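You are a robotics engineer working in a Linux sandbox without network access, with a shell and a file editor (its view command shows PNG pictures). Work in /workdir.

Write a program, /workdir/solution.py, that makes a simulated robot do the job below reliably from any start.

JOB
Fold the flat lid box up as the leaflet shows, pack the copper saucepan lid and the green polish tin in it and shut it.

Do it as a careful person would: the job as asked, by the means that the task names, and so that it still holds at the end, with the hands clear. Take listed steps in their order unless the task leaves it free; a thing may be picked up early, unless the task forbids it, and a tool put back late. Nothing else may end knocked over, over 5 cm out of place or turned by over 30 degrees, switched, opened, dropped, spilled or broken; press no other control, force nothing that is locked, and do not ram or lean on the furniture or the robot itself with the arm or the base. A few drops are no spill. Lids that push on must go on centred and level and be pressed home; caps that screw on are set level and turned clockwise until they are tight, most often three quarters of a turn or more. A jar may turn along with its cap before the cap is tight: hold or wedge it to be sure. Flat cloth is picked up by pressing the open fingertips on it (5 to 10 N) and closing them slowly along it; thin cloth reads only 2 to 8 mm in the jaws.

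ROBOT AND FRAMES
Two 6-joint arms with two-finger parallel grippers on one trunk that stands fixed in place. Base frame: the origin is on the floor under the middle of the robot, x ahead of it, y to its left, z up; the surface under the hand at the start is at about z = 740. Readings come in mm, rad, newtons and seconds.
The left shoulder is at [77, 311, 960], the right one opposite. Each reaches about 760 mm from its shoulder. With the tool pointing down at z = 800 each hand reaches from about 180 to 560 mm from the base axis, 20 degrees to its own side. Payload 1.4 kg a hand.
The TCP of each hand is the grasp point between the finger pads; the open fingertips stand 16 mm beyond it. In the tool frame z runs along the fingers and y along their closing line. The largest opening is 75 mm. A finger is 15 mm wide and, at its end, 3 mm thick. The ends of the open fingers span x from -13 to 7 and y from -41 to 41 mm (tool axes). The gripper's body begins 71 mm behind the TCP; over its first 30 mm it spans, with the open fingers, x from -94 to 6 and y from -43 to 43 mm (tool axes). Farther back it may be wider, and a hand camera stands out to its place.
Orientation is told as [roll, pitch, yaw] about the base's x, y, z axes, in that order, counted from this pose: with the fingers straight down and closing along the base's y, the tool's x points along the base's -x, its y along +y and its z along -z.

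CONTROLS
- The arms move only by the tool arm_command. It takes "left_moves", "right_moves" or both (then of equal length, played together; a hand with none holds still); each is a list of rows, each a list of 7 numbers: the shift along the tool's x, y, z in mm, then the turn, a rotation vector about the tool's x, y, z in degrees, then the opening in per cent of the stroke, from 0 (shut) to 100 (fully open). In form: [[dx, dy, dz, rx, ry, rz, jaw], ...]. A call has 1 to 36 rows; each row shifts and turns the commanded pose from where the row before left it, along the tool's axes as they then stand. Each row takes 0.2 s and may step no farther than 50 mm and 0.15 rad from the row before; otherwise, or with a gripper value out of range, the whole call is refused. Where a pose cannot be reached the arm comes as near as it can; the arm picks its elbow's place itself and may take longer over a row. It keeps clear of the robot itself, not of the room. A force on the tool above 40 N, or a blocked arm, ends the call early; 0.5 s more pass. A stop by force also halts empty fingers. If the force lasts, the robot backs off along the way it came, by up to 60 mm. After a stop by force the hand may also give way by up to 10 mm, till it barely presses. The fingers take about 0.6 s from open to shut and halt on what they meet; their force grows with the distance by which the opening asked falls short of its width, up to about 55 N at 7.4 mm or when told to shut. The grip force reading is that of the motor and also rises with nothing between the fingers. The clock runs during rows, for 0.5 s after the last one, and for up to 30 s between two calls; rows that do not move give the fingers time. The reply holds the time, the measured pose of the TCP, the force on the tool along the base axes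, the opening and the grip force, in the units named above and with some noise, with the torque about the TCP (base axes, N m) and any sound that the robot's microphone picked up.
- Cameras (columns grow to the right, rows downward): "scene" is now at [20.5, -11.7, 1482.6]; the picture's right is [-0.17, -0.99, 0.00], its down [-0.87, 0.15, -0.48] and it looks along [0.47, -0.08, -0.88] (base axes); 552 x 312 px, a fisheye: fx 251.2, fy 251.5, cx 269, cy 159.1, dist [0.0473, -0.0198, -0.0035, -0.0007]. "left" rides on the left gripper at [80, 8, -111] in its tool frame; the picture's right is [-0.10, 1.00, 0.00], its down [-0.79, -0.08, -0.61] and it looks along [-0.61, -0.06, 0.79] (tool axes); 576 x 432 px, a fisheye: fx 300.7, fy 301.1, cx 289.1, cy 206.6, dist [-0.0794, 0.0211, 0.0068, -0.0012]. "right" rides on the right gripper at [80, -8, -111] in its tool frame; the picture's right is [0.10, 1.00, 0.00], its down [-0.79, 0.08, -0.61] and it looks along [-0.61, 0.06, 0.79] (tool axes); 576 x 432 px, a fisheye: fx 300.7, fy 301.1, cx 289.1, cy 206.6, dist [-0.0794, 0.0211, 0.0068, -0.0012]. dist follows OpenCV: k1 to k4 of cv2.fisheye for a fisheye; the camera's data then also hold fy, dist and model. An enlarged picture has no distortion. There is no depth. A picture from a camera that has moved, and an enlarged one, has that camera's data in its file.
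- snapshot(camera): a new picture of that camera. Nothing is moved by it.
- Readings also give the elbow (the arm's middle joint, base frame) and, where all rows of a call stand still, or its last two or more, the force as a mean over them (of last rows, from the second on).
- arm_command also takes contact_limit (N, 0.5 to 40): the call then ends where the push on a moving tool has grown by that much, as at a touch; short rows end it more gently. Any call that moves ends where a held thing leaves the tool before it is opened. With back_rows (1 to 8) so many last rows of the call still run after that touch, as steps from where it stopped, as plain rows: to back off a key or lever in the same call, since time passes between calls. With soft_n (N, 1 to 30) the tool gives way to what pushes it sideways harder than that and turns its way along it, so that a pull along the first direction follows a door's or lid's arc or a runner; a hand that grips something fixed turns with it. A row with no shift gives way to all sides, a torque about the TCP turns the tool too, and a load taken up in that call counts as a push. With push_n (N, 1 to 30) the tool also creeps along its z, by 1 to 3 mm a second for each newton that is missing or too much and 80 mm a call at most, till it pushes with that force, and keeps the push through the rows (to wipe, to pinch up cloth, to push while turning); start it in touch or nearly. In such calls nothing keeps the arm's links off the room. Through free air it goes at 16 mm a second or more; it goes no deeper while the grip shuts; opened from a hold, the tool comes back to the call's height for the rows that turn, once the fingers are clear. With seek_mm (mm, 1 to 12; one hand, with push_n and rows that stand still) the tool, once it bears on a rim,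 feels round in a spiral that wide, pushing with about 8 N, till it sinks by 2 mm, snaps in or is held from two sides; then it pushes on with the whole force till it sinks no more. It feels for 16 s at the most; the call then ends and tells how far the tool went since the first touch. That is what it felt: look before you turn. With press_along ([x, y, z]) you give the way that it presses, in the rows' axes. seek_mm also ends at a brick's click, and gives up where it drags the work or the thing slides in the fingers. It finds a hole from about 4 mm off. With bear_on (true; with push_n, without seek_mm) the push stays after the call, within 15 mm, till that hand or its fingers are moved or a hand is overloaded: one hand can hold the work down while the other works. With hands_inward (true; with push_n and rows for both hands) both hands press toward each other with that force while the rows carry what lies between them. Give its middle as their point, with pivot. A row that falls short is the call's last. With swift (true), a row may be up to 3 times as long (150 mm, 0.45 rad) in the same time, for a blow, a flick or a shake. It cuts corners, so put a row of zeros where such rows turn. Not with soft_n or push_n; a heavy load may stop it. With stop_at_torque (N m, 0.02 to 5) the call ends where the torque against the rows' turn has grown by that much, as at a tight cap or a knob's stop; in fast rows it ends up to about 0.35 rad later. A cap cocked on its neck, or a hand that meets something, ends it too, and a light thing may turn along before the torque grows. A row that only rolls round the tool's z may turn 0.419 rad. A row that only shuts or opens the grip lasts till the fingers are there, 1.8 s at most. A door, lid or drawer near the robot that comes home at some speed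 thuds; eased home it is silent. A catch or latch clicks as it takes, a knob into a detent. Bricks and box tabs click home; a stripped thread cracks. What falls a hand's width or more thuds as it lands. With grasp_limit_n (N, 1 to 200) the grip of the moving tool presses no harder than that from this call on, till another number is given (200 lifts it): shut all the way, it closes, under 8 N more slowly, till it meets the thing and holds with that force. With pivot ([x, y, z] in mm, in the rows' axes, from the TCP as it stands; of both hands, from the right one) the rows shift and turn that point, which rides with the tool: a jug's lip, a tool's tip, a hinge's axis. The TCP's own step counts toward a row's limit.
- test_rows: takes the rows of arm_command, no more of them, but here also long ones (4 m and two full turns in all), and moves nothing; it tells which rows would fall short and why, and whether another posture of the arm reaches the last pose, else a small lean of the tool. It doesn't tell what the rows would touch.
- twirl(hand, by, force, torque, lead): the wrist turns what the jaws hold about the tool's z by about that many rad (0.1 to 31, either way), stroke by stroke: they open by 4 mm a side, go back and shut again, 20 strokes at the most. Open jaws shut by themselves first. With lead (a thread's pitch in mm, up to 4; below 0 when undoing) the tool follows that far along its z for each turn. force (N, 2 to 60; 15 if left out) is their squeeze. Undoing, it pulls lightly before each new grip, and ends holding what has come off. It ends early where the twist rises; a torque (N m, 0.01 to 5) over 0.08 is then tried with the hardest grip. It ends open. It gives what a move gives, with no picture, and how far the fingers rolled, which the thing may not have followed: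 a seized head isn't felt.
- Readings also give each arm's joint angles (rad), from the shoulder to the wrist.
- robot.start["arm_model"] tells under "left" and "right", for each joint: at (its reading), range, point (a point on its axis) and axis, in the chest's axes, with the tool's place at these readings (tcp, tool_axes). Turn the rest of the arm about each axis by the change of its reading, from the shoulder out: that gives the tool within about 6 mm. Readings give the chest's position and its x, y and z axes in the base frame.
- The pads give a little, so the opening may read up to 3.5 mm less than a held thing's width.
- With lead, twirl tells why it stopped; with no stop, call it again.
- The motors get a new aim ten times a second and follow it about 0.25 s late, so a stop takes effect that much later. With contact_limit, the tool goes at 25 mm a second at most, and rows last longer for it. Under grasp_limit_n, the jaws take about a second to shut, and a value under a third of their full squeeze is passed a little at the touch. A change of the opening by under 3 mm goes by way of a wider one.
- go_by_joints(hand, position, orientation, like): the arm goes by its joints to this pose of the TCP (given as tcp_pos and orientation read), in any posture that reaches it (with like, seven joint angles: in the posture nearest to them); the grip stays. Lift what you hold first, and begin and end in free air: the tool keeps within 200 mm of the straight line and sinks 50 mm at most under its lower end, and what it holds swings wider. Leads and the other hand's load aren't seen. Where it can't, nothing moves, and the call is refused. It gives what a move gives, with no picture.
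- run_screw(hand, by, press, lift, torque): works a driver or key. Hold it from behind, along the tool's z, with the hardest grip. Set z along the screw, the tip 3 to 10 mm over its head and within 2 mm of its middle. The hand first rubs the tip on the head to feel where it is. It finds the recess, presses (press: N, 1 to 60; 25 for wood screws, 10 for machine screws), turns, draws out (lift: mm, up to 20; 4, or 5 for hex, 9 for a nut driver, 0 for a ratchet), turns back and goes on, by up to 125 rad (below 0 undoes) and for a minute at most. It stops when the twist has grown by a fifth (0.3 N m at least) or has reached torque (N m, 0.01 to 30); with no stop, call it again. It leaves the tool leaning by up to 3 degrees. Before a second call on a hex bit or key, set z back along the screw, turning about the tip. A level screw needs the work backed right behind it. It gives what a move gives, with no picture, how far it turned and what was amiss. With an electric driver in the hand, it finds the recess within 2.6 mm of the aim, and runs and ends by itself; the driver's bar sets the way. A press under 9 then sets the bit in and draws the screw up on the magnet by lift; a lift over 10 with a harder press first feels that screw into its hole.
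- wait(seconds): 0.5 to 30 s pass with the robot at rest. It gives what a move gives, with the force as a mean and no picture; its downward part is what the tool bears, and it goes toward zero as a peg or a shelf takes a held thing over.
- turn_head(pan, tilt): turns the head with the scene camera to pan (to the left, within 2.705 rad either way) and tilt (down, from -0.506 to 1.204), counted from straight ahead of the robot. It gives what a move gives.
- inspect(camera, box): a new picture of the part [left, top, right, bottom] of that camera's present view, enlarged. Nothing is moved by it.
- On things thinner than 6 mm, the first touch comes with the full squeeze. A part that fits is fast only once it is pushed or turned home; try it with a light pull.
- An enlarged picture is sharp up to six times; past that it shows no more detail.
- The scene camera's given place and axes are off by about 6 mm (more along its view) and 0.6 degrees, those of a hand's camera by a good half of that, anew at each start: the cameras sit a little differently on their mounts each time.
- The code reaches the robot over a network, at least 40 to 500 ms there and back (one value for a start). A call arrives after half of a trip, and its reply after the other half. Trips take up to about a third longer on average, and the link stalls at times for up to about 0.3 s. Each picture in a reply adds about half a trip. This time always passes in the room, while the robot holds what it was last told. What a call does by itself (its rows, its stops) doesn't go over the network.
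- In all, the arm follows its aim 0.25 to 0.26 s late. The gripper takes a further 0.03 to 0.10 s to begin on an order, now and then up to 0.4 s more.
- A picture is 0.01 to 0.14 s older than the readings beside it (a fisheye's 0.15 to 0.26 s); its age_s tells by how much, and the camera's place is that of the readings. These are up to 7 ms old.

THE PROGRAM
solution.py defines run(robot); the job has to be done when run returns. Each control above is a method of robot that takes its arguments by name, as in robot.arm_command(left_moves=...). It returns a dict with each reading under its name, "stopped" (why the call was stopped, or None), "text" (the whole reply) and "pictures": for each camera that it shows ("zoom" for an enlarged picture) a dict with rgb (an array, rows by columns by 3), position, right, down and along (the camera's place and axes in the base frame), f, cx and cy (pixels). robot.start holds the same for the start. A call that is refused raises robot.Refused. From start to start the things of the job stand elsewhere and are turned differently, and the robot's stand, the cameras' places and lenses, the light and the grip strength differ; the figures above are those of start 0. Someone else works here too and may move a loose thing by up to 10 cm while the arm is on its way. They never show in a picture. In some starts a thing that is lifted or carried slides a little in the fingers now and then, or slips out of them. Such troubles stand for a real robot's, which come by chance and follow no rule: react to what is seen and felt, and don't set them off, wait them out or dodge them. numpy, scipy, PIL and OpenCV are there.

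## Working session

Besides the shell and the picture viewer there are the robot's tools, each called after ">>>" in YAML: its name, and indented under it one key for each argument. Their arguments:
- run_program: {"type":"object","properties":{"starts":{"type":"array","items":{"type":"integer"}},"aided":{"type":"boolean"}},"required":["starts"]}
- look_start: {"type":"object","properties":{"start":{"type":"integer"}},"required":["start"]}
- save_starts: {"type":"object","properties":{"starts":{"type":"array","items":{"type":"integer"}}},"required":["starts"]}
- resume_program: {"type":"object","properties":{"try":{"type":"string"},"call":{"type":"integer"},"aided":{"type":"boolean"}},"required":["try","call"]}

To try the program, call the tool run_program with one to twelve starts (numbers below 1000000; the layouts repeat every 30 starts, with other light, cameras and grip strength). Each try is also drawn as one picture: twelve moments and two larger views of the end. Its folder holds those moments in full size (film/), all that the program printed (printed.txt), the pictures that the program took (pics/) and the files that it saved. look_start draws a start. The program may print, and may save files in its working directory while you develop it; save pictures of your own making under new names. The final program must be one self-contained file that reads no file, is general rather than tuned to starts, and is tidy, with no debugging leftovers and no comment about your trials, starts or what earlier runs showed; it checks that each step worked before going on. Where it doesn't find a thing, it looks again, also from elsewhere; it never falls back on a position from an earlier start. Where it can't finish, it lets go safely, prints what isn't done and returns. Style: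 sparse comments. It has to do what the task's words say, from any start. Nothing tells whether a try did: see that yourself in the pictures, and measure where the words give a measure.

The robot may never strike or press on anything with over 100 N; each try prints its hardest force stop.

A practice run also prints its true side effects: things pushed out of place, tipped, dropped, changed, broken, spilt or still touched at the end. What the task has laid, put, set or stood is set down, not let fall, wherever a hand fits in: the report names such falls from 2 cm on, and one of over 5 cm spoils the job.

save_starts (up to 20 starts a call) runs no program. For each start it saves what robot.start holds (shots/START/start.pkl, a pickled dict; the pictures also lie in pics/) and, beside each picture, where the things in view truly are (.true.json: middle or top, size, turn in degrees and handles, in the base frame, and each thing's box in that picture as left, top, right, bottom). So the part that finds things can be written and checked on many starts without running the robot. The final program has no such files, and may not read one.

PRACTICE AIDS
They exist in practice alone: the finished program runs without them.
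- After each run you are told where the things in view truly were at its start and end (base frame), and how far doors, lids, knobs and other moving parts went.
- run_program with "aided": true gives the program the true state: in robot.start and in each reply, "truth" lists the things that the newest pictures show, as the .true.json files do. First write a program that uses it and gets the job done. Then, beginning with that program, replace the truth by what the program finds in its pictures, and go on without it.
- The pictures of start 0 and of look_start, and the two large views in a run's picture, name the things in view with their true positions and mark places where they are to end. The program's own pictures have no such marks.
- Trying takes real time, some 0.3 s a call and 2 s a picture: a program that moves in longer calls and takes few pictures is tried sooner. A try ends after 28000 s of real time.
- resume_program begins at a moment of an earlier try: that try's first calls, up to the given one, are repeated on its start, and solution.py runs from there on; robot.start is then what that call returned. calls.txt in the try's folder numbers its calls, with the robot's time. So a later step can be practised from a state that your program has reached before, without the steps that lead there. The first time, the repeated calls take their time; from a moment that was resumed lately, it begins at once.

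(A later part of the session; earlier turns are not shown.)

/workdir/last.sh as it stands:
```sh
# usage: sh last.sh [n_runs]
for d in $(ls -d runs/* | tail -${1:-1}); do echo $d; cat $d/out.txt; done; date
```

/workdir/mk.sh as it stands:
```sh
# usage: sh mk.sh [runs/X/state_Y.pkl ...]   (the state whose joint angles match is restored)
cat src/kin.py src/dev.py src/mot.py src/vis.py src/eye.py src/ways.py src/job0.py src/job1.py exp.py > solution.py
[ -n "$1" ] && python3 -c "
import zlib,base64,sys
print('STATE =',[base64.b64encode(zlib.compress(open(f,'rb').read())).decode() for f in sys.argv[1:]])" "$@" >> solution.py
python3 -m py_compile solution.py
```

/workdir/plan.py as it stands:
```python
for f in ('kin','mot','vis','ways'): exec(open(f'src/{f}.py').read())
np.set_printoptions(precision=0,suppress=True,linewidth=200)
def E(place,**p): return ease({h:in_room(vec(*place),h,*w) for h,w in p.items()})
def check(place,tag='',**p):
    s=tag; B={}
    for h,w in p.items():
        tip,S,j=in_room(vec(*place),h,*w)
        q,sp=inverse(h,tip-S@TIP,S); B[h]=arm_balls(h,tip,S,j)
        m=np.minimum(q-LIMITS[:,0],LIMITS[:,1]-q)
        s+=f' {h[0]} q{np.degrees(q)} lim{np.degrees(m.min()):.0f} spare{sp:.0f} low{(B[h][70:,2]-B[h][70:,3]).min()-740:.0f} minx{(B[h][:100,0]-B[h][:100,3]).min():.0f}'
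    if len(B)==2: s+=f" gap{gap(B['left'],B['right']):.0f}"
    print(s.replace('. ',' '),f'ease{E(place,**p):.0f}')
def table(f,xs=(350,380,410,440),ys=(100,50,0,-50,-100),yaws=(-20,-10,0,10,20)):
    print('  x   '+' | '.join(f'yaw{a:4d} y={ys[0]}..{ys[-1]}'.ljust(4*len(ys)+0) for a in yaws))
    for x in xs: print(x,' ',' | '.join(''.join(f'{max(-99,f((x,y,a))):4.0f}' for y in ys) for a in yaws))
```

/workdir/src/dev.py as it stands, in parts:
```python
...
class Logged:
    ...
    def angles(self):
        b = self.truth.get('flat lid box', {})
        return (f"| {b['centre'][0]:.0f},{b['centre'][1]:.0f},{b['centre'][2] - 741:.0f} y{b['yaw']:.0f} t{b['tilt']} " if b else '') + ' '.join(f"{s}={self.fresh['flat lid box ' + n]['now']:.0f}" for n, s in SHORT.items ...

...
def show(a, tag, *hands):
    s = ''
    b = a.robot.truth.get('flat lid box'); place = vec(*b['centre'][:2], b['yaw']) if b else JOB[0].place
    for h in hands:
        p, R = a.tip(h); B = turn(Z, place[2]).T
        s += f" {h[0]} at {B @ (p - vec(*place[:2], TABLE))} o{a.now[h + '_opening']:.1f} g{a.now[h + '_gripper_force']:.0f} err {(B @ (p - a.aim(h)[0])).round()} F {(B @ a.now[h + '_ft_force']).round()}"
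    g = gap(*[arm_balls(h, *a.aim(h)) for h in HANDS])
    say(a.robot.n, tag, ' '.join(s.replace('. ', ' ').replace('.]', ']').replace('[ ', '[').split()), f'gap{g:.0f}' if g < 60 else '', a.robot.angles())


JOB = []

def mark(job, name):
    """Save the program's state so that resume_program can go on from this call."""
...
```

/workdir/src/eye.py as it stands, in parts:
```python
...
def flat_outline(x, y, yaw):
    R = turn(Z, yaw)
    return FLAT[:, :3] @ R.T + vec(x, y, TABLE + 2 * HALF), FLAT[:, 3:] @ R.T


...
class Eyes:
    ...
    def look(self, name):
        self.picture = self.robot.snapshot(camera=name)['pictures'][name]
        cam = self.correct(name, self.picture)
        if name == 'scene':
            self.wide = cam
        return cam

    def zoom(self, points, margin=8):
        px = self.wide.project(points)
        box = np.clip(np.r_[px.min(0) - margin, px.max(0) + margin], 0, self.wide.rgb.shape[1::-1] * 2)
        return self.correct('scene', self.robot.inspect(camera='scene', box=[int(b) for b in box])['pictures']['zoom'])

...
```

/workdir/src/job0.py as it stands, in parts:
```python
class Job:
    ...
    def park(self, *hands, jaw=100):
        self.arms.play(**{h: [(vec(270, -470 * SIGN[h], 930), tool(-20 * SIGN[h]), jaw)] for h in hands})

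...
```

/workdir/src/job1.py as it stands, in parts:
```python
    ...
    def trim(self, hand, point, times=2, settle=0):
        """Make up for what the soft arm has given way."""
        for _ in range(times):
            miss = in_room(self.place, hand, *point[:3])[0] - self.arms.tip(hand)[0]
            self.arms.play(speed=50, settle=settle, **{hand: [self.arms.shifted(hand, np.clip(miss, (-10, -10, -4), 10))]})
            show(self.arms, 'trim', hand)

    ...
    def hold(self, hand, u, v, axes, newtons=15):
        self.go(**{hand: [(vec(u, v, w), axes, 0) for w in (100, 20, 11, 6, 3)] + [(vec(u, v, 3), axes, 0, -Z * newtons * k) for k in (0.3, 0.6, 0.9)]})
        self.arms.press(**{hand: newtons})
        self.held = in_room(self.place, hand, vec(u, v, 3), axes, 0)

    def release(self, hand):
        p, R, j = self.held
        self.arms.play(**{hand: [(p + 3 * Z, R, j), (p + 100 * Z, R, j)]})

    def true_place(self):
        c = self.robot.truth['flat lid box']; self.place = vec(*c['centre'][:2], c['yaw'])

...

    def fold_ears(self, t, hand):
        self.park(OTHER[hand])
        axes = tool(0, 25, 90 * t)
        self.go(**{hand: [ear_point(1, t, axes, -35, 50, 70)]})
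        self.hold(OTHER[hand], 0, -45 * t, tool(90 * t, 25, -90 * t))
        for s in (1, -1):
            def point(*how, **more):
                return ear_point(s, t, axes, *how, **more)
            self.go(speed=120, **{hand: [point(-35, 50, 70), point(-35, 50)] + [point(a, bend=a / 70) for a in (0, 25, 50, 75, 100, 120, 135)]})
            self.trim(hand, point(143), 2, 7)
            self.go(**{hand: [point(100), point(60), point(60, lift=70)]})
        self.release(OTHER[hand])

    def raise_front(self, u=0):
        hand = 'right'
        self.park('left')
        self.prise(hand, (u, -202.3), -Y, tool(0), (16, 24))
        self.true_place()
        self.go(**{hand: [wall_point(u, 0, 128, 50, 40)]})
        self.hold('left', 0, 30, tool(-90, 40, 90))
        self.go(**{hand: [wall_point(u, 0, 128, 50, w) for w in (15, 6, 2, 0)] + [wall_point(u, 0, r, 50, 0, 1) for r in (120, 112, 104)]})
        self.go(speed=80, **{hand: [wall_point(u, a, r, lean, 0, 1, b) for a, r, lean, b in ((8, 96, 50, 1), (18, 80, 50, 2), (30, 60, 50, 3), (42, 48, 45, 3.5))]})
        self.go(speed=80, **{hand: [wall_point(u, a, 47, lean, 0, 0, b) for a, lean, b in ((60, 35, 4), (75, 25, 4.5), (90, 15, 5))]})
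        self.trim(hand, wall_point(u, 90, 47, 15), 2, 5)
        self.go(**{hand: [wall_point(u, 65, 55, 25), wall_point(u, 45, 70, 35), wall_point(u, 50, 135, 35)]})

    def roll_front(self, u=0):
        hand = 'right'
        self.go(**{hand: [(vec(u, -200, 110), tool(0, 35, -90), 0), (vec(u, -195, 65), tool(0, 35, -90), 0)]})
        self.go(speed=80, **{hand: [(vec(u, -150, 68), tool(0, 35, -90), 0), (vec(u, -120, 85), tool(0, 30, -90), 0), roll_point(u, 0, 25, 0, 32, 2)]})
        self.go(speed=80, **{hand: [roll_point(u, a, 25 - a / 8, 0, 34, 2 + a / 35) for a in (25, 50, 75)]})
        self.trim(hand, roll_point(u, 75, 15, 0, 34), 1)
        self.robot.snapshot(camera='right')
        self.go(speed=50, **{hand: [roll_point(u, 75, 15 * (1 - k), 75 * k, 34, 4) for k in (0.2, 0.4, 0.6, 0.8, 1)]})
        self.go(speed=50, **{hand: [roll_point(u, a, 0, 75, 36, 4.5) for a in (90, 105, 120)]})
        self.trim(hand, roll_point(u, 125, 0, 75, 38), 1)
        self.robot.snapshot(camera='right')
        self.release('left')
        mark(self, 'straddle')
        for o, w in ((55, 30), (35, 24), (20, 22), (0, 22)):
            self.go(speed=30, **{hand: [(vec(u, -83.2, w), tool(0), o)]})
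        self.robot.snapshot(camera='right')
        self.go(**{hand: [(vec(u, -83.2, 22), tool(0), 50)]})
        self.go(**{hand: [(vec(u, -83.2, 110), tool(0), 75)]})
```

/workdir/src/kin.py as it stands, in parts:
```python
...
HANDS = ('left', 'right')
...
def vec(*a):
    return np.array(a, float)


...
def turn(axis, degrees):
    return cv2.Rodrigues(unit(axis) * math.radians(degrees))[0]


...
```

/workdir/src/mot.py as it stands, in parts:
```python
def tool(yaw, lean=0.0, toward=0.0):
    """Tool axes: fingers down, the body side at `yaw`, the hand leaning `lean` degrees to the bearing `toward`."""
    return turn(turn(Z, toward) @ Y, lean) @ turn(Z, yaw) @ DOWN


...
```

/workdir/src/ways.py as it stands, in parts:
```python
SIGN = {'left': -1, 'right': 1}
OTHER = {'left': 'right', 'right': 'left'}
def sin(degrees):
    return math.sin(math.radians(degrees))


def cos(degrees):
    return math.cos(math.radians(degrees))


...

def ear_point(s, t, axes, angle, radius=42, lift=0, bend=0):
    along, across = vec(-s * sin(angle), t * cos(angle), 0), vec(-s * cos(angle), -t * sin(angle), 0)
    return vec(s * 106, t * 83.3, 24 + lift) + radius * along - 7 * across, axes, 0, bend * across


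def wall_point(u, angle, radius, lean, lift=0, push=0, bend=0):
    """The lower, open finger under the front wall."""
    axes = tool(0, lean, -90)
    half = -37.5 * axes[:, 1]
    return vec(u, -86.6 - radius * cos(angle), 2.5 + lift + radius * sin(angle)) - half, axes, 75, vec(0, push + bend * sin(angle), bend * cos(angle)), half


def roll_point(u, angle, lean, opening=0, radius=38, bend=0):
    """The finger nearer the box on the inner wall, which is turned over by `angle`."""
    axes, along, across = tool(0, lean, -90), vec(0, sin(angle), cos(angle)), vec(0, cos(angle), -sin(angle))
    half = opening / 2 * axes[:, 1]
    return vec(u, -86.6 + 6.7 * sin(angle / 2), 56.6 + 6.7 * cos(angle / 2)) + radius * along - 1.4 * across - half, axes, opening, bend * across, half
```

```bash
cd /workdir && sh last.sh
```

```text
runs/033_start21
34  r at [126.3 -45.9 -0.5] o74.6 g0 err [-3 -1 12] F [-7 -3 17]  | 379,-1,0 y-12 t0 
37  r at [122.1 -47.4 -1.1] o66.6 g11 err [0 -1 15] F [-0 1 20]  | 382,-2,0 y-11 t0 
38  r at [116.1 -45.7 8 ] o65.3 g13 err [17 4 17] F [2 1 22]  | 382,-2,0 y-11 t0 S+=20
39  r at [116.2 -45.7 8.1] o65.3 g13 err [17 4 17] F [4 2 22]  | 382,-2,0 y-11 t0 S+=20
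40  r at [126.8 -47.2 -1.3] o74.9 g0 err [2 -0 15] F [-3 -2 19]  | 382,-2,0 y-11 t0 S+=5
41  r at [121.2 -45.6 -1 ] o65.0 g14 err [0 0 15] F [-4 -3 19]  | 383,-3,0 y-11 t0 S+=5
42  r at [116.1 -44.8 10.4] o62.2 g8 err [20 5 18] F [1 -1 22]  | 383,-3,0 y-11 t0 S+=30
43  r at [116.2 -44.8 10.5] o62.2 g8 err [20 5 18] F [1 -1 21]  | 383,-3,0 y-11 t0 S+=30
44  r at [126.8 -45.1 -0.5] o74.8 g0 err [3 1 15] F [4 3 20]  | 383,-3,0 y-11 t0 S+=11
45  r at [122.9 -44.5 81.1] o75.0 g0 err [2 2 0] F [-8 -7 0]  | 383,-3,0 y-11 t0 S+=11
46  r at [128.8 -53.2 83.2] o75.0 g0 err [1 2 -0] F [7 5 -0]  | 383,-3,0 y-11 t0 S+=11
47  l at [-20.1 67.3 4.5] o0.0 g42 err [8 -8 11] F [-1 1 22] gap43 | 383,-3,0 y-11 t0 S+=11
48  r at [117.3 -52.9 3.8] o75.0 g0 err [19 3 2] F [5 1 4] gap39 | 383,-3,0 y-11 t0 S+=11
49  r at [93.3 -51.7 47.2] o22.6 g2 err [17 2 0] F [9 4 -0] gap30 | 380,-3,0 y-12 t0 S+=83
50  r at [61.8 -51 30.6] o22.6 g2 err [18 6 1] F [7 3 3] gap22 | 380,-3,0 y-12 t0 S+=134
51 trim r at [61.6 -51.6 30.4] o22.6 g2 err [17 7 1] F [6 5 2] gap24 | 380,-3,0 y-12 t0 S+=134
52 trim r at [61.7 -51.9 30.3] o22.6 g1 err [16 9 1] F [5 5 2] gap25 | 380,-3,0 y-12 t0 S+=135
53 trim r at [62.5 -52.7 30.7] o22.6 g1 err [17 9 1] F [6 6 1] gap27 | 380,-3,0 y-12 t0 S+=135
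54  r at [121.3 -53 101.5] o22.3 g0 err [1 -1 -2] F [-2 -1 -2] gap40 | 380,-3,0 y-12 t0 S+=77
57  r at [-127.4 -44.8 1.6] o74.6 g0 err [12 3 8] F [-0 0 20]  | 380,-3,0 y-12 t0 S+=77
58  r at [-124.2 -45.6 1.4] o70.3 g9 err [12 2 8] F [-3 -0 18]  | 380,-3,0 y-12 t0 S+=77
59  r at [-120.7 -46.1 11.5] o68.5 g8 err [-5 -2 8] F [-4 -2 15]  | 380,-3,0 y-12 t0 S-=22 S+=77
60  r at [-120 -46.4 8.5] o33.8 g0 err [-4 -2 5] F [-1 -0 10]  | 380,-3,1 y-12 t0 S-=6 S+=77
61  r at [-141.1 -47.7 2.6] o74.5 g0 err [2 -0 9] F [-3 3 24]  | 384,-4,1 y-12 t0 S-=6 S+=77
62  r at [-130.6 -47.3 2 ] o54.4 g9 err [9 -0 9] F [-3 -1 22]  | 383,-4,1 y-12 t0 S-=6 S+=77
63  r at [-127.6 -47.6 11 ] o52.6 g8 err [-7 -4 9] F [-5 -2 17]  | 383,-4,0 y-12 t0 S-=25 S+=77
64  r at [-127.5 -47.6 11 ] o52.6 g8 err [-7 -4 9] F [-3 -0 16]  | 383,-4,0 y-12 t0 S-=26 S+=77
65  r at [-141.6 -47.9 2.4] o74.3 g0 err [2 -1 9] F [-3 1 24]  | 384,-4,1 y-12 t0 S-=8 S+=77
66  r at [-132.5 -40.7 79.9] o74.6 g0 err [-1 1 -1] F [-1 2 -2]  | 385,-5,1 y-11 t0 S-=8 S+=77
67  r at [-128.2 -55.1 83.6] o74.6 g0 err [-0 -0 0] F [2 5 -0]  | 385,-5,1 y-11 t0 S-=8 S+=77
68  l at [19.9 66.8 4.1] o0.0 g42 err [8 -9 13] F [1 -1 20] gap50 | 385,-5,0 y-11 t0 S-=8 S+=77
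69  r at [-117.8 -56.9 5.3] o75.0 g2 err [-16 -4 -1] F [-5 0 0] gap36 | 385,-5,0 y-11 t0 S-=9 S+=77
70  r at [-101 -55.7 50.5] o22.1 g2 err [-16 -9 -0] F [-6 -4 3] gap37 | 392,-9,0 y-8 t0 S-=79 S+=77
71  r at [-68.6 -53.9 33.4] o22.1 g1 err [-11 -3 -1] F [-6 -5 4] gap21 | 393,-9,0 y-8 t0 S-=129 S+=77
72 trim r at [-67.4 -52.5 31.6] o22.0 g1 err [-9 -7 0] F [-4 -6 4] gap18 | 393,-9,0 y-8 t0 S-=134 S+=77
73 trim r at [-68.6 -51.3 31 ] o22.0 g1 err [-8 -9 1] F [-3 -6 5] gap17 | 393,-9,0 y-8 t0 S-=134 S+=77
74 trim r at [-69.3 -49.7 30.6] o22.0 g0 err [-8 -10 1] F [-4 -6 4] gap17 | 393,-9,0 y-8 t0 S-=134 S+=77
75  r at [-128.2 -44 101.2] o21.8 g0 err [-0 2 -2] F [1 -1 -2] gap44 | 393,-9,0 y-8 t0 S-=77 S+=77
== MARK sides call 77 time 138.2 | 393,-9,0 y-8 t0 S-=77 S+=77
79  r at [142.8 -121.2 93.5] o0.0 g42 err [2 -1 -1] F [-8 -3 0]  | 393,-9,0 y-8 t0 S-=77 S+=77
80  l at [-0.5 46.1 4.3] o0.0 g42 err [10 -11 13] F [1 -0 21]  | 393,-9,0 y-8 t0 S-=77 S+=77
81  r at [77.2 -57.7 25.6] o0.0 g43 err [1 -2 -0] F [-7 -4 1]  | 393,-8,0 y-8 t0 S-=77 S+=63 FE+=144
82 trim r at [75.6 -54.3 24.3] o0.0 g42 err [1 -1 -0] F [3 -1 1]  | 393,-8,0 y-8 t0 S-=77 S+=62 FE+=147
83 trim r at [74.5 -54.5 23.8] o0.0 g42 err [0 -1 -0] F [3 2 0]  | 393,-8,0 y-8 t0 S-=77 S+=62 FE+=145
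84  r at [ 73.7 -112.9 91.3] o0.0 g43 err [0 -2 -3] F [2 0 -2]  | 393,-8,0 y-8 t0 S-=77 S+=62 FE+=84
   ! 85 stops so far: 1, the hardest at 40 N | stopped in row 18 (right hand): the force on the tool passed its limit at 40 N (the readings are from after the stop); the commanded pose is now the measured one
<run_path>.Stopped: stopped in row 18 (right hand): the force on the tool passed its limit at 40 N (the readings are from after the stop); the commanded pose is now the measured one
 [232, 795, 750, 681, 302]
85 crash l at [-0.3 43 7.4] o0.0 g42 err [11 -13 16] F [-1 1 3] r at [-115 -117.8 39.4] o0.1 g1 err [0 0 0] F [0 -0 0]  | 394,-8,1 y-8 t0 S-=100 S+=62 FE-=8 FE+=84
== MARK end call 85 time 160.6 | 394,-8,1 y-8 t0 S-=100 S+=62 FE-=8 FE+=84
real time 79.22466540336609 calls 85
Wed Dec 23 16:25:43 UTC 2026
```

```bash
cd /workdir
python3 - <<'E'
s=open('src/ways.py').read()
a=s.index('def ear_point'); b=s.index('def wall_point')
s=s[:a]+'''def ear_point(s, t, angle, radius=44, lift=0, bend=0):
    """The outer, open finger low on an ear."""
    along, across = vec(-s * sin(angle), t * cos(angle), 0), vec(-s * cos(angle), -t * sin(angle), 0)
    axes = turn(Y, s * np.interp(angle, (60, 130), (6, -12))) @ tool(-90 * t, 40, 90 * t)
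    half = -37.5 * s * axes[:, 1] * -t
    return vec(s * 103.5, t * 83.3, 19 + lift) + radius * along - (1.4 + 5.5 * sin(max(angle, 0))) * across - half, axes, 75, bend * across, half


'''+s[b:]
open('src/ways.py','w').write(s)
s=open('src/job1.py').read()
a=s.index('    def fold_ears'); b=s.index('    def raise_front')
s=s[:a]+'''    def fold_ears(self, t, hand):
        self.park(OTHER[hand])
        self.go(**{hand: [ear_point(1, t, -28, 50, 70)]})
        self.hold(OTHER[hand], 0, -50 * t, tool(90 * t, 30, -90 * t))
        for s in (1, -1):
            def point(*how, **more):
                return ear_point(s, t, *how, **more)
            self.go(speed=120, **{hand: [point(-28, 50, 70), point(-28, 50)] + [point(a, bend=a / 70) for a in (0, 25)]})
            self.go(speed=120, **{hand: [point(a, bend=a / 70) for a in (50, 75, 100)]})
            self.go(speed=120, **{hand: [point(a, bend=a / 70) for a in (115, 125)]})
            self.trim(hand, point(135), 2, 7)
            self.go(**{hand: [point(100), point(60), point(60, lift=70)]})
        self.release(OTHER[hand])

'''+s[b:]
open('src/job1.py','w').write(s)
E
cat > f2.py <<'E'
exec(open('plan.py').read())
for t,h in ((-1,'right'),(1,'left')):
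  for s in (1,-1):
    print(ear_point(s,t,0)[0],ear_point(s,t,0)[4])
    for a in (-28,90,135): check((393,-9,-8),f'{s}{t} {a}',**{h:ear_point(s,t,a),OTHER[h]:(vec(0,-50*t,3),tool(90*t,30,-90*t),0)})
E
python3 f2.py
cat > exp.py <<'E'


def go(job, a, robot):
    for t, h in ((-1, 'right'), (1, 'left')):
        job.true_place()
        job.fold_ears(t, h)
    job.park(*HANDS)
    job.eyes.look('scene'); job.eyes.zoom(flat_outline(*job.place)[0])
    mark(job, 'ears')
E
sh mk.sh runs/033_start*/state_sides.pkl
```

```text
[  68. -127.   23.] [37. -0. -4.]
1-1 -28 r q[ 10  43  97  31  51 -66.] lim49 spare130 low50 minx403 l q[-31  42 102  24 117  64.] lim54 spare146 low58 minx316 gap119 ease102
1-1 90 r q[ 20  31 123   4  56 -56.] lim52 spare217 low46 minx334 l q[-31  42 102  24 117  64.] lim54 spare146 low58 minx316 gap85 ease75
1-1 135 r q[ 26  32 126 -12  64 -52.] lim49 spare230 low40 minx338 l q[-31  42 102  24 117  64.] lim54 spare146 low58 minx316 gap50 ease40
[ -68. -127.   23.] [-37.   0.  -4.]
-1-1 -28 r q[ 27  12 155 -16  61 -49.] lim20 spare345 low52 minx217 l q[-31  42 102  24 117  64.] lim54 spare146 low58 minx316 gap119 ease42
-1-1 90 r q[ 23  26 131   1  56 -52.] lim44 spare245 low46 minx294 l q[-31  42 102  24 117  64.] lim54 spare146 low58 minx316 gap85 ease75
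-1-1 135 r q[ 26  34 120  10  51 -46.] lim49 spare205 low37 minx300 l q[-31  42 102  24 117  64.] lim54 spare146 low58 minx316 gap50 ease40
[ 68. 127.  23.] [37.  0. -4.]
11 -28 l q[-15  59  66  56 130  81.] lim32 spare52 low50 minx447 r q[ 31  35 115  10  67 -47.] lim60 spare189 low58 minx300 gap119 ease52
11 90 l q[-20  40 104  24 129  74.] lim44 spare150 low46 minx364 r q[ 31  35 115  10  67 -47.] lim60 spare189 low58 minx300 gap85 ease75
11 135 l q[-26  39 112   4 124  69.] lim49 spare178 low40 minx353 r q[ 31  35 115  10  67 -47.] lim60 spare189 low58 minx300 gap50 ease40
[-68. 127.  23.] [-37.  -0.  -4.]
-11 -28 l q[-20  20 139   6 128  75.] lim36 spare279 low52 minx252 r q[ 31  35 115  10  67 -47.] lim60 spare189 low58 minx300 gap119 ease75
-11 90 l q[-22  36 113  22 129  72.] lim46 spare180 low46 minx326 r q[ 31  35 115  10  67 -47.] lim60 spare189 low58 minx300 gap85 ease75
-11 135 l q[-26  43 102  32 131  67.] lim47 spare145 low37 minx328 r q[ 31  35 115  10  67 -47.] lim60 spare189 low58 minx300 gap50 ease40
```

>>> resume_program:
  try: "033_start21"
  call: 77
  aided: true

```text
start 21: the program ran to its end; ended at 208 s after 36 calls; force stops 0; side effects: none; picture: runs/034_start21/film.png
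truly, at the start (base frame, mm): flat lid box middle [379.0, -1.0, 741.0], turned -12.0 degrees; copper saucepan lid middle [353.0, 476.0, 755.0], turned -112.0 degrees; flat lid box inside top [380.0, 1.0, 743.0], turned -12.0 degrees; green polish tin middle [512.0, -229.0, 749.0], turned -179.0 degrees; flat lid box inner wall middle [344.0, -173.0, 741.0], turned to -0.0 degrees (shut 90.0, open 0.0); flat lid box wall top middle [350.0, -143.0, 741.0], turned to -0.0 degrees (shut 90.0, open 0.0); flat lid box left lid wing middle [309.0, 245.0, 741.0], turned to 0.0 degrees (shut 90.0, open 0.0); flat lid box lid flap middle [445.0, 320.0, 741.0], turned to 0.0 degrees (shut 90.0, open 0.0); flat lid box front wall middle [357.0, -113.0, 741.0], turned to -0.0 degrees (shut 90.0, open 0.0); flat lid box left front ear middle [230.0, -85.0, 741.0], turned to -0.0 degrees (shut 90.0, open 0.0); flat lid box right front ear middle [483.0, -137.0, 741.0], turned to -0.0 degrees (shut 90.0, open 0.0); flat lid box lid middle [424.0, 218.0, 741.0], turned to 0.0 degrees (shut 90.0, open 0.0); flat lid box left back ear middle [276.0, 135.0, 741.0], turned to 0.0 degrees (shut 90.0, open 0.0)
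truly, at the end (base frame, mm): flat lid box middle [393.0, -9.0, 741.0], turned -8.0 degrees; copper saucepan lid middle [353.0, 476.0, 755.0], turned -112.0 degrees; flat lid box inside top [393.0, -7.0, 743.0], turned -8.0 degrees; green polish tin middle [512.0, -229.0, 749.0], turned -179.0 degrees; flat lid box lid flap middle [441.0, 316.0, 741.0], turned to 0.0 degrees (shut 90.0, open 0.0); flat lid box left lid wing middle [309.0, 233.0, 742.0], turned to 0.1 degrees (shut 90.0, open 0.0); flat lid box inner wall middle [367.0, -182.0, 742.0], turned to -0.0 degrees (shut 90.0, open 0.0); flat lid box lid middle [425.0, 212.0, 742.0], turned to -0.1 degrees (shut 90.0, open 0.0); flat lid box wall top middle [372.0, -152.0, 742.0], turned to -0.0 degrees (shut 90.0, open 0.0); flat lid box front wall middle [376.0, -122.0, 742.0], turned to 0.0 degrees (shut 90.0, open 0.0); flat lid box left back ear middle [325.0, 95.0, 776.0], turned to 71.0 degrees (shut 90.0, open 0.0); flat lid box left front ear middle [298.0, -88.0, 776.0], turned to 72.5 degrees (shut 90.0, open 0.0); flat lid box right lid wing middle [543.0, 199.0, 742.0], turned to 0.1 degrees (shut 90.0, open 0.0); flat lid box right front ear middle [461.0, -109.0, 776.0], turned to 77.3 degrees (shut 90.0, open 0.0); flat lid box back wall middle [410.0, 105.0, 742.0], turned to 0.1 degrees (shut 90.0, open 0.0)
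truly, parts that move: flat lid box inner wall turns from 90 (shut) to 0 (open) degrees: -0 at the start, -0 to -0 on the way, -0 at the end; flat lid box wall top turns from 90 (shut) to 0 (open) degrees: -0 at the start, -0 to -0 on the way, -0 at the end; flat lid box left lid wing turns from 90 (shut) to 0 (open) degrees: 0 at the start, 0 to 0.1 on the way, 0.1 at the end; flat lid box lid flap turns from 90 (shut) to 0 (open) degrees: 0 at the start, 0 to 0 on the way, 0 at the end; flat lid box front wall turns from 90 (shut) to 0 (open) degrees: -0 at the start, -0 to 0.1 on the way, 0 at the end; flat lid box left front ear turns from 90 (shut) to 0 (open) degrees: -0 at the start, -0.9 to 127.8 on the way, 72.5 at the end; flat lid box right front ear turns from 90 (shut) to 0 (open) degrees: -0 at the start, -1 to 135.9 on the way, 77.3 at the end; flat lid box lid turns from 90 (shut) to 0 (open) degrees: 0 at the start, -0.2 to 0 on the way, -0.1 at the end
```

```bash
cd /workdir && sh last.sh
```

```text
runs/034_start21
80  r at [ 90.8 -128.2 93.3] o74.6 g0 err [-0 -1 0] F [-6 -1 0]  | 393,-9,0 y-8 t0 S-=77 S+=77
81  l at [-2.3 50.8 4.6] o0.0 g42 err [ 8 -13 15] F [-1 2 21]  | 393,-9,0 y-8 t0 S-=77 S+=77
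82  r at [ 53.2 -125.6 22.2] o74.8 g1 err [4 -1 -1] F [2 -0 -1]  | 393,-9,0 y-8 t0 S-=77 S+=83 FE+=18
83  r at [21 -80.2 17 ] o74.6 g0 err [-1 -2 -2] F [4 1 -2]  | 393,-9,0 y-8 t0 S-=77 S+=77 FE+=105
84  r at [29.8 -61.1 15.3] o74.6 g0 err [-1 -3 -0] F [-3 -4 4]  | 393,-9,0 y-8 t0 S-=77 S+=72 FE+=130
85 trim r at [31.4 -55.7 13.5] o74.6 g0 err [-2 -2 2] F [-4 -8 12] gap57 | 393,-9,0 y-8 t0 S-=77 S+=72 FE+=136
86 trim r at [31.6 -55.6 12.7] o74.5 g0 err [-2 -2 3] F [-5 -10 18] gap57 | 393,-9,0 y-8 t0 S-=77 S+=72 FE+=136
87  r at [ 31.2 -112.8 93.6] o74.6 g0 err [-0 -2 1] F [-1 -0 -3]  | 393,-9,0 y-8 t0 S-=77 S+=72 FE+=77
88  r at [-54.6 -123.9 21.4] o74.8 g0 err [-5 0 -2] F [-3 -1 4]  | 393,-9,0 y-8 t0 S-=84 S+=72 FE-=24 FE+=77
89  r at [-21.2 -79.4 18.1] o74.6 g0 err [1 -0 0] F [-3 -2 1]  | 393,-9,0 y-8 t0 S-=76 S+=72 FE-=102 FE+=77
90  r at [-27.6 -61.3 14.8] o74.6 g0 err [3 -2 1] F [-4 -5 4]  | 393,-9,0 y-8 t0 S-=74 S+=72 FE-=123 FE+=77
91 trim r at [-28.8 -56.1 13.5] o74.6 g0 err [6 -2 3] F [1 -6 10] gap58 | 393,-9,0 y-8 t0 S-=74 S+=72 FE-=128 FE+=77
92 trim r at [-29.3 -57.2 12.6] o74.3 g0 err [9 -2 5] F [2 -7 16] gap58 | 393,-8,0 y-8 t0 S-=74 S+=72 FE-=128 FE+=77
93  r at [-31.4 -111 91.3] o74.6 g0 err [-0 -0 -2] F [-0 -1 -4]  | 393,-9,0 y-8 t0 S-=74 S+=72 FE-=72 FE+=77
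96  l at [91.3 127.3 94.3] o74.9 g0 err [0 1 1] F [-10 -1 -0]  | 393,-9,0 y-8 t0 S-=74 S+=72 FE+=77
97  r at [-1.1 -50.6 3.7] o0.0 g39 err [9 17 13] F [-0 -2 23]  | 393,-9,0 y-8 t0 S-=74 S+=72 FE-=72 FE+=77
98  l at [54.6 125.1 23.1] o75.0 g1 err [5 2 0] F [7 1 -1]  | 393,-8,0 y-8 t0 S-=74 S+=84 FE-=72 FE+=77 BE+=16
99  l at [21.8 78.4 17.7] o74.9 g0 err [-1 1 -1] F [5 1 -3]  | 393,-8,0 y-8 t0 S-=74 S+=78 FE-=72 FE+=77 BE+=99
100  l at [25.9 62.3 15.3] o74.9 g0 err [-5 5 0] F [3 5 5]  | 393,-8,0 y-8 t0 S-=74 S+=74 FE-=72 FE+=77 BE+=119
101 trim l at [30.1 54 13.5] o74.9 g0 err [-7 4 2] F [-6 8 14] gap58 | 393,-8,0 y-8 t0 S-=74 S+=73 FE-=72 FE+=77 BE+=131
102 trim l at [30.7 54.3 12.9] o74.9 g1 err [-8 2 4] F [-7 8 18] gap58 | 393,-9,0 y-8 t0 S-=74 S+=72 FE-=72 FE+=77 BE+=132
103  l at [30.7 110 90.8] o74.9 g0 err [-0 -1 -2] F [1 1 -3]  | 393,-9,0 y-8 t0 S-=74 S+=72 FE-=72 FE+=77 BE+=74
104  l at [-55 123.7 23.7] o75.0 g1 err [-5 0 0] F [-6 -0 1]  | 393,-8,0 y-8 t0 S-=84 S+=72 FE-=72 FE+=77 BE-=20 BE+=74
105  l at [-22.7 79.3 17.8] o74.9 g0 err [-0 2 0] F [-4 2 2]  | 393,-8,0 y-8 t0 S-=77 S+=72 FE-=72 FE+=77 BE-=100 BE+=74
106  l at [-25.6 61.1 15.4] o74.9 g0 err [5 3 2] F [-3 4 5]  | 393,-8,0 y-8 t0 S-=74 S+=72 FE-=72 FE+=77 BE-=120 BE+=74
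107 trim l at [-27.2 56.6 13.5] o74.6 g0 err [10 5 4] F [-1 8 13] gap60 | 393,-8,0 y-8 t0 S-=74 S+=72 FE-=72 FE+=77 BE-=124 BE+=74
108 trim l at [-28.3 56.1 12.5] o74.6 g0 err [14 5 5] F [3 9 17] gap57 | 393,-9,0 y-8 t0 S-=74 S+=72 FE-=72 FE+=77 BE-=126 BE+=74
109  l at [-32.6 108.5 92.2] o74.9 g0 err [-1 -2 -1] F [3 -0 -3]  | 393,-9,0 y-8 t0 S-=74 S+=72 FE-=72 FE+=77 BE-=71 BE+=74
== MARK ears call 113 time 207.6 | 393,-9,0 y-8 t0 FE-=72 FE+=77 BE-=71
== MARK end call 113 time 207.6 | 393,-9,0 y-8 t0 FE-=72 FE+=77 BE-=71
real time 48.96430540084839 calls 113
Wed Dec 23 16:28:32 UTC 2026
```

```bash
cd /workdir && ls runs/034_start21/pics | tail -5; cp $(ls runs/034_start21/pics/*zoom*.png | tail -1) pics/a.png; cat > exp.py <<'E'


def go(job, a, robot):
    job.true_place()
    job.raise_front()
    robot.snapshot(camera='right')
    mark(job, 'front')
    job.true_place()
    job.roll_front()
    job.park(*HANDS)
    job.eyes.look('scene'); job.eyes.zoom(flat_outline(*job.place)[0])
    mark(job, 'rolled')
E
sh mk.sh runs/034_start*/state_ears.pkl
```

```text
142_scene.json
142_scene.png
143_zoom.json
143_zoom.png
```

View /workdir/pics/a.png

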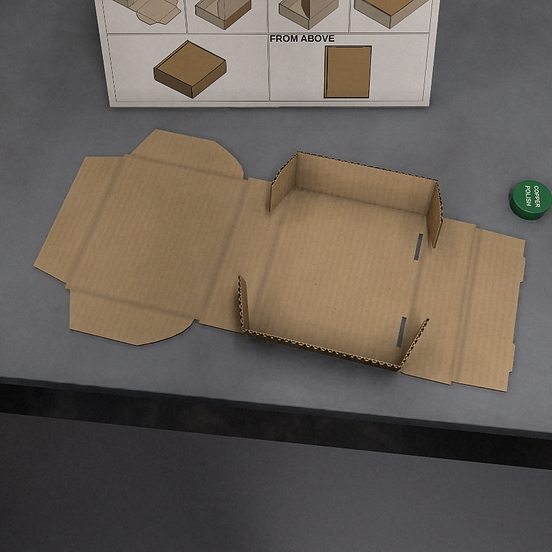

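>>> resume_program:
  try: "034_start21"
  call: 113
  aided: true

```text
start 21: the program ran to its end; ended at 278 s after 42 calls; force stops 0; side effects: none; picture: runs/035_start21/film.png
truly, at the start (base frame, mm): flat lid box middle [379.0, -1.0, 741.0], turned -12.0 degrees; copper saucepan lid middle [353.0, 476.0, 755.0], turned -112.0 degrees; flat lid box inside top [380.0, 1.0, 743.0], turned -12.0 degrees; green polish tin middle [512.0, -229.0, 749.0], turned -179.0 degrees; flat lid box inner wall middle [344.0, -173.0, 741.0], turned to -0.0 degrees (shut 90.0, open 0.0); flat lid box wall top middle [350.0, -143.0, 741.0], turned to -0.0 degrees (shut 90.0, open 0.0); flat lid box left lid wing middle [309.0, 245.0, 741.0], turned to 0.0 degrees (shut 90.0, open 0.0); flat lid box lid flap middle [445.0, 320.0, 741.0], turned to 0.0 degrees (shut 90.0, open 0.0); flat lid box front wall middle [357.0, -113.0, 741.0], turned to -0.0 degrees (shut 90.0, open 0.0); flat lid box left front ear middle [230.0, -85.0, 741.0], turned to -0.0 degrees (shut 90.0, open 0.0); flat lid box right front ear middle [483.0, -137.0, 741.0], turned to -0.0 degrees (shut 90.0, open 0.0); flat lid box lid middle [424.0, 218.0, 741.0], turned to 0.0 degrees (shut 90.0, open 0.0); flat lid box left back ear middle [276.0, 135.0, 741.0], turned to 0.0 degrees (shut 90.0, open 0.0)
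truly, at the end (base frame, mm): flat lid box middle [390.0, -2.0, 741.0], turned -9.0 degrees; copper saucepan lid middle [353.0, 476.0, 755.0], turned -112.0 degrees; flat lid box inside top [390.0, -1.0, 743.0], turned -9.0 degrees; green polish tin middle [512.0, -229.0, 749.0], turned -179.0 degrees; flat lid box lid flap middle [439.0, 322.0, 741.0], turned to 0.0 degrees (shut 90.0, open 0.0); flat lid box left lid wing middle [307.0, 240.0, 742.0], turned to 0.1 degrees (shut 90.0, open 0.0); flat lid box lid middle [424.0, 218.0, 742.0], turned to -0.1 degrees (shut 90.0, open 0.0); flat lid box inner wall middle [364.0, -176.0, 742.0], turned to 1.1 degrees (shut 90.0, open 0.0); flat lid box wall top middle [368.0, -146.0, 742.0], turned to -1.2 degrees (shut 90.0, open 0.0); flat lid box left back ear middle [322.0, 102.0, 776.0], turned to 70.3 degrees (shut 90.0, open 0.0); flat lid box front wall middle [373.0, -115.0, 742.0], turned to 0.1 degrees (shut 90.0, open 0.0); flat lid box left front ear middle [295.0, -81.0, 776.0], turned to 72.0 degrees (shut 90.0, open 0.0); flat lid box right lid wing middle [541.0, 204.0, 742.0], turned to 0.1 degrees (shut 90.0, open 0.0); flat lid box back wall middle [407.0, 111.0, 742.0], turned to 0.1 degrees (shut 90.0, open 0.0); flat lid box right front ear middle [458.0, -103.0, 776.0], turned to 77.3 degrees (shut 90.0, open 0.0)
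truly, parts that move: flat lid box inner wall turns from 90 (shut) to 0 (open) degrees: -0 at the start, -0.3 to 15.4 on the way, 1.1 at the end; flat lid box wall top turns from 90 (shut) to 0 (open) degrees: -0 at the start, -1.2 to 11.6 on the way, -1.2 at the end; flat lid box left lid wing turns from 90 (shut) to 0 (open) degrees: 0 at the start, 0 to 0.1 on the way, 0.1 at the end; flat lid box lid flap turns from 90 (shut) to 0 (open) degrees: 0 at the start, 0 to 0 on the way, 0 at the end; flat lid box front wall turns from 90 (shut) to 0 (open) degrees: -0 at the start, -0.1 to 0.1 on the way, 0.1 at the end; flat lid box left front ear turns from 90 (shut) to 0 (open) degrees: -0 at the start, -0.9 to 127.8 on the way, 72 at the end; flat lid box right front ear turns from 90 (shut) to 0 (open) degrees: -0 at the start, -0.9 to 135.9 on the way, 77.3 at the end; flat lid box lid turns from 90 (shut) to 0 (open) degrees: 0 at the start, -0.2 to 0 on the way, -0.1 at the end
```

```bash
cd /workdir && sh last.sh
```

```text
runs/035_start21
116  r at [ 0.4 -175.3 0.1] o74.6 g0 err [-1 10 8] F [3 5 15]  | 393,-9,0 y-8 t0 S-=74 S+=72 FE-=72 FE+=77 BE-=71 BE+=74
118  r at [ 0 -170.3 -0.5] o67.0 g10 err [-2 8 9] F [3 0 19]  | 392,-12,0 y-8 t0 S-=74 S+=72 FE-=72 FE+=77 BE-=71 BE+=74
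119  r at [ -0.8 -166 9.4] o50.9 g0 err [-6 -9 9] F [-4 -3 13]  | 393,-11,1 y-8 t0 S-=74 S+=72 FE-=72 FE+=77 BE-=71 BE+=74
120  r at [ 2 -148.1 3.9] o3.5 g0 err [-2 -0 3] F [2 2 4]  | 392,-20,1 y-8 t0 S-=74 S+=72 FE-=72 FE+=77 BE-=71 BE+=74
121  r at [ 1.1 -182.9 -0.2] o74.9 g0 err [-4 6 9] F [-1 -2 18]  | 390,-4,1 y-8 t0 S-=74 S+=72 FE-=72 FE+=77 BE-=70 BE+=74
122  r at [ 3.7 -175.3 -0.4] o57.7 g11 err [-4 9 9] F [2 0 19]  | 390,-6,1 y-9 t0 S-=74 S+=72 FE-=72 FE+=77 BE-=70 BE+=74
123  r at [ 3.8 -170.4 13.1] o54.0 g8 err [-8 -12 13] F [-2 -5 14]  | 390,-6,0 y-9 t0 S-=74 S+=73 FE-=72 FE+=81 BE-=70 BE+=74 WT=12 IW=15
124  r at [ 3.8 -170.4 13.1] o54.0 g8 err [-8 -12 13] F [-1 -4 14]  | 390,-6,0 y-9 t0 S-=74 S+=73 FE-=72 FE+=81 BE-=70 BE+=74 WT=12 IW=15
125  r at [ 3.1 -186 -0.5] o74.6 g0 err [-6 5 9] F [4 -2 22]  | 390,-2,0 y-9 t0 S-=74 S+=73 FE-=72 FE+=77 BE-=70 BE+=74
126  r at [ 8.7 -177.8 79.8] o74.9 g0 err [2 -0 -1] F [1 0 -2]  | 390,-2,1 y-9 t0 S-=74 S+=73 FE-=72 FE+=77 BE-=70 BE+=74
127  r at [ 1.2 -191.9 73.4] o74.9 g0 err [1 -1 2] F [1 1 2]  | 390,-2,1 y-9 t0 S-=74 S+=73 FE-=72 FE+=77 BE-=70 BE+=74
128  l at [-0.1 30.1 5.3] o0.0 g42 err [10 -18 19] F [1 4 23]  | 390,-2,0 y-9 t0 S-=74 S+=73 FE-=72 FE+=77 BE-=70 BE+=74
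129  r at [ -0.1 -175.1 30.6] o74.9 g0 err [ 0 -10 -2] F [ 3 -17 13]  | 390,-2,0 y-9 t0 S-=74 S+=73 FE-=72 FE+=77 BE-=70 BE+=74
130  r at [-1.2 -86.6 71.3] o74.9 g0 err [-0 1 0] F [-0 -0 -2]  | 390,-2,0 y-9 t0 S-=74 S+=73 FE-=72 FE+=77 BE-=70 BE+=74
131  r at [ 1.1 -32.9 66.2] o74.9 g0 err [0 1 1] F [-3 -3 0] gap16 | 390,-2,0 y-9 t0 S-=74 S+=73 FE-=72 FE+=77 BE-=70 BE+=74
132 trim r at [-2.1 -43.6 60.9] o74.9 g0 err [-1 1 -0] F [4 4 -2] gap27 | 390,-2,0 y-9 t0 S-=74 S+=73 FE-=72 FE+=77 BE-=70 BE+=74
133 trim r at [-0.2 -51.2 58.6] o74.9 g0 err [-1 -0 -1] F [4 4 -1] gap34 | 390,-2,0 y-9 t0 S-=74 S+=73 FE-=72 FE+=77 BE-=70 BE+=74
134  r at [ -0 -141.7 126.4] o74.9 g0 err [-0 1 -1] F [1 2 -2]  | 390,-2,0 y-9 t0 S-=74 S+=73 FE-=72 FE+=77 BE-=70 BE+=74
== MARK front call 135 time 253.7 | 390,-2,0 y-9 t0 S-=74 S+=73 FE-=72 FE+=77 BE-=70 BE+=74
136  r at [ 1.1 -194.5 66.6] o0.0 g41 err [1 0 2] F [-0 -1 4]  | 390,-2,0 y-9 t0 S-=74 S+=73 FE-=72 FE+=77 BE-=70 BE+=74
137  r at [ 0.1 -81.8 99.6] o0.0 g41 err [-0 1 2] F [-5 -2 0]  | 390,-2,0 y-9 t0 S-=74 S+=73 FE-=72 FE+=77 BE-=70 BE+=74
138  r at [ 0.4 -50.6 71.8] o0.0 g42 err [-0 0 3] F [-5 -4 1] gap53 | 390,-2,0 y-9 t0 S-=74 S+=73 FE-=72 FE+=77 BE-=70 BE+=74
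139 trim r at [ 1.3 -49.7 71.6] o0.0 g42 err [1 1 2] F [-4 -2 1] gap52 | 390,-2,0 y-9 t0 S-=74 S+=73 FE-=72 FE+=77 BE-=70 BE+=74
141  r at [ 2.4 -87.6 71.5] o75.0 g0 err [1 -1 2] F [-1 -1 -0] gap52 | 390,-2,0 y-9 t0 S-=74 S+=73 FE-=72 FE+=77 BE-=70 BE+=74
142  r at [ 0 -97.5 41.6] o75.0 g0 err [0 1 2] F [-4 -3 2] gap53 | 390,-2,0 y-9 t0 S-=74 S+=73 FE-=72 FE+=77 BE-=70 BE+=74
143 trim r at [ 0.5 -87.5 39.2] o75.0 g0 err [0 0 2] F [-4 -4 1] gap43 | 390,-2,0 y-9 t0 S-=74 S+=73 FE-=72 FE+=77 BE-=70 BE+=74
== MARK straddle call 145 time 266.6 | 390,-2,0 y-9 t0 S-=74 S+=73 FE-=72 FE+=77 BE-=70 BE+=74
146  r at [ 0.9 -84.1 32 ] o55.1 g0 err [1 -1 2] F [2 2 -0] gap42 | 390,-2,0 y-9 t0 S-=74 S+=73 FE-=72 FE+=77 BE-=70 BE+=74
147  r at [ 0.7 -83.7 26.4] o35.0 g0 err [1 -1 2] F [-0 -0 2] gap43 | 390,-2,0 y-9 t0 S-=74 S+=73 FE-=72 FE+=77 BE-=70 BE+=74
148  r at [ 0.3 -83 24.4] o20.2 g0 err [0 0 2] F [-1 -1 2] gap44 | 390,-2,0 y-9 t0 S-=74 S+=73 FE-=72 FE+=77 BE-=70 BE+=74
149  r at [ 0.3 -83.3 24.4] o0.0 g41 err [0 -0 2] F [1 0 0] gap44 | 390,-2,0 y-9 t0 S-=74 S+=73 FE-=72 FE+=77 BE-=70 BE+=74
151  r at [ 0.3 -83.5 24.3] o50.0 g0 err [0 -0 2] F [-1 0 1] gap44 | 390,-2,0 y-9 t0 S-=74 S+=73 FE-=72 FE+=77 BE-=70 BE+=74
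152  r at [ 1 -82.9 107.1] o74.6 g0 err [1 0 -3] F [1 1 -3] gap41 | 390,-2,0 y-9 t0 S-=74 S+=73 FE-=72 FE+=77 BE-=70 BE+=74
== MARK rolled call 155 time 277.6 | 390,-2,0 y-9 t0 FE-=72 FE+=77 BE-=70
== MARK end call 155 time 277.6 | 390,-2,0 y-9 t0 FE-=72 FE+=77 BE-=70
real time 54.559415102005005 calls 155
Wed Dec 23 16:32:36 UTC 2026
```

```bash
cd /workdir
cat >> src/ways.py <<'E'


def side_grip(hand, s, v, lean, opening=0, lift=0, press=0):
    g = SIGN[hand]
    return vec(s * (101.5 + opening / 6), v, 24 + lift), tool(90 * g, lean, -90 * g), opening, -press * Z
E
cat > f2.py <<'E'
exec(open('plan.py').read())
for s,u in ((-1,0),(-1,30),(1,-50),(1,-70)):
  for v,l in ((25,30),(40,35)):
    L=side_grip('left',s,v,l)
    print(s,u,v,l,[round(E((393,-9,-8),left=L,right=r)) for r in (wall_point(u,0,128,50),wall_point(u,90,47,25),roll_point(u,75,15,0),roll_point(u,125,0,75),(vec(u,-83,22),tool(0),0))])
E
python3 f2.py
python3 - <<'E'
s=open('src/job1.py').read()
a=s.index('    def raise_front'); b=s.index('        self.go(speed=80, **{hand: [wall_point(u, a, r, lean')
s=s[:a]+'''    def raise_front(self, u=20, s=-1):
        hand = 'right'

        def grip(*how):
            return side_grip('left', s, 30, 32, *how)
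        self.go(left=[grip(50, 70), grip(50)], right=[wall_point(u, 0, 132, 50, 60), wall_point(u, 0, 132, 50, 12)])
        self.go(left=[grip(0)], settle=2)
        self.go(left=[grip(0, 30)], right=[wall_point(u, 0, 132, 50, w) for w in (6, 3)])
        self.trim(hand, wall_point(u, 0, 132, 50, 2), 1)
        self.go(speed=60, right=[wall_point(u, 0, 104, 50, 2, 1)])
        self.go(speed=40, left=[grip(0, 3), grip(0, 0, 6), grip(0, 0, 12)])
'''+s[b:]
s=s.replace("((60, 35, 4), (75, 25, 4.5), (90, 15, 5))","((60, 38, 4), (75, 30, 4.5), (90, 25, 5))").replace("wall_point(u, 90, 47, 15)","wall_point(u, 90, 47, 25)")
s=s.replace("def roll_front(self, u=0)","def roll_front(self, u=20)")
s=s.replace("""        self.release('left')
        mark""","""        self.go(left=[side_grip('left', -1, 30, 32, *k) for k in ((0,), (50,), (50, 70))])
        self.park('left')
        mark""")
open('src/job1.py','w').write(s)
s=open('src/dev.py').read()
s=s.replace("a.robot.angles())\n\n\nJOB","changed(a.robot.angles()))\n\n\ndef changed(s, last=[set()]):\n    w = s.split(); out = ' '.join(x for x in w if x not in last[0] or x == '|'); last[0] = set(w); return out\n\n\nJOB")
open('src/dev.py','w').write(s)
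E
sh mk.sh runs/034_start*/state_ears.pkl
```

```text
-1 0 25 30 [52, 45, 51, 52, 48]
-1 0 40 35 [55, 55, 55, 55, 55]
-1 30 25 30 [52, 52, 52, 52, 49]
-1 30 40 35 [55, 55, 55, 55, 55]
1 -50 25 30 [35, 32, 22, 30, 14]
1 -50 40 35 [35, 49, 41, 43, 29]
1 -70 25 30 [15, 40, 37, 37, 23]
1 -70 40 35 [15, 47, 51, 47, 36]
```

>>> resume_program:
  try: "034_start21"
  call: 113
  aided: true

```text
start 21: the program ran to its end; ended at 251 s after 27 calls; force stops 0; side effects: lid box front is still touched; lid box inner is still touched; picture: runs/036_start21/film.png
truly, at the start (base frame, mm): flat lid box middle [379.0, -1.0, 741.0], turned -12.0 degrees; copper saucepan lid middle [353.0, 476.0, 755.0], turned -112.0 degrees; flat lid box inside top [380.0, 1.0, 743.0], turned -12.0 degrees; green polish tin middle [512.0, -229.0, 749.0], turned -179.0 degrees; flat lid box inner wall middle [344.0, -173.0, 741.0], turned to -0.0 degrees (shut 90.0, open 0.0); flat lid box wall top middle [350.0, -143.0, 741.0], turned to -0.0 degrees (shut 90.0, open 0.0); flat lid box left lid wing middle [309.0, 245.0, 741.0], turned to 0.0 degrees (shut 90.0, open 0.0); flat lid box lid flap middle [445.0, 320.0, 741.0], turned to 0.0 degrees (shut 90.0, open 0.0); flat lid box front wall middle [357.0, -113.0, 741.0], turned to -0.0 degrees (shut 90.0, open 0.0); flat lid box left front ear middle [230.0, -85.0, 741.0], turned to -0.0 degrees (shut 90.0, open 0.0); flat lid box right front ear middle [483.0, -137.0, 741.0], turned to -0.0 degrees (shut 90.0, open 0.0); flat lid box lid middle [424.0, 218.0, 741.0], turned to 0.0 degrees (shut 90.0, open 0.0); flat lid box left back ear middle [276.0, 135.0, 741.0], turned to 0.0 degrees (shut 90.0,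 open 0.0)
truly, at the end (base frame, mm): flat lid box middle [403.0, -2.0, 741.0], turned -4.0 degrees; copper saucepan lid middle [353.0, 476.0, 755.0], turned -112.0 degrees; flat lid box inside top [404.0, 0.0, 743.0], turned -4.0 degrees; green polish tin middle [512.0, -229.0, 749.0], turned -179.0 degrees; flat lid box wall top middle [398.0, -86.0, 796.0], turned to 95.3 degrees (shut 90.0, open 0.0); flat lid box inner wall middle [399.0, -71.0, 772.0], turned to 58.9 degrees (shut 90.0, open 0.0); flat lid box front wall middle [397.0, -89.0, 769.0], turned to 88.8 degrees (shut 90.0, open 0.0); flat lid box right front ear middle [470.0, -90.0, 769.0], turned to 89.5 degrees (shut 90.0, open 0.0); flat lid box left front ear middle [326.0, -80.0, 769.0], turned to 89.5 degrees (shut 90.0, open 0.0); flat lid box right side middle [505.0, -9.0, 769.0], turned to 89.8 degrees (shut 90.0, open 0.0); flat lid box left side middle [302.0, 5.0, 769.0], turned to 89.8 degrees (shut 90.0, open 0.0); flat lid box right back ear middle [483.0, 84.0, 769.0], turned to 73.8 degrees (shut 90.0, open 0.0); flat lid box left back ear middle [336.0, 96.0, 769.0], turned to 70.5 degrees (shut 90.0, open 0.0); flat lid box back wall middle [411.0, 112.0, 742.0], turned to 0.0 degrees (shut 90.0, open 0.0); flat lid box lid flap middle [426.0, 325.0, 742.0], turned to 0.0 degrees (shut 90.0, open 0.0); flat lid box lid middle [419.0, 221.0, 742.0], turned to -0.0 degrees (shut 90.0, open 0.0)
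truly, parts that move: flat lid box inner wall turns from 90 (shut) to 0 (open) degrees: -0 at the start, -0 to 59 on the way, 58.9 at the end; flat lid box wall top turns from 90 (shut) to 0 (open) degrees: -0 at the start, -0 to 96.6 on the way, 95.3 at the end; flat lid box left lid wing turns from 90 (shut) to 0 (open) degrees: 0 at the start, 0 to 0.6 on the way, 0.6 at the end; flat lid box lid flap turns from 90 (shut) to 0 (open) degrees: 0 at the start, 0 to 0 on the way, 0 at the end; flat lid box front wall turns from 90 (shut) to 0 (open) degrees: -0 at the start, -0 to 90.5 on the way, 88.8 at the end; flat lid box left front ear turns from 90 (shut) to 0 (open) degrees: -0 at the start, -0 to 90.1 on the way, 89.5 at the end; flat lid box right front ear turns from 90 (shut) to 0 (open) degrees: -0 at the start, -0 to 110 on the way, 89.5 at the end; flat lid box lid turns from 90 (shut) to 0 (open) degrees: 0 at the start, -0.2 to 0 on the way, -0 at the end
```

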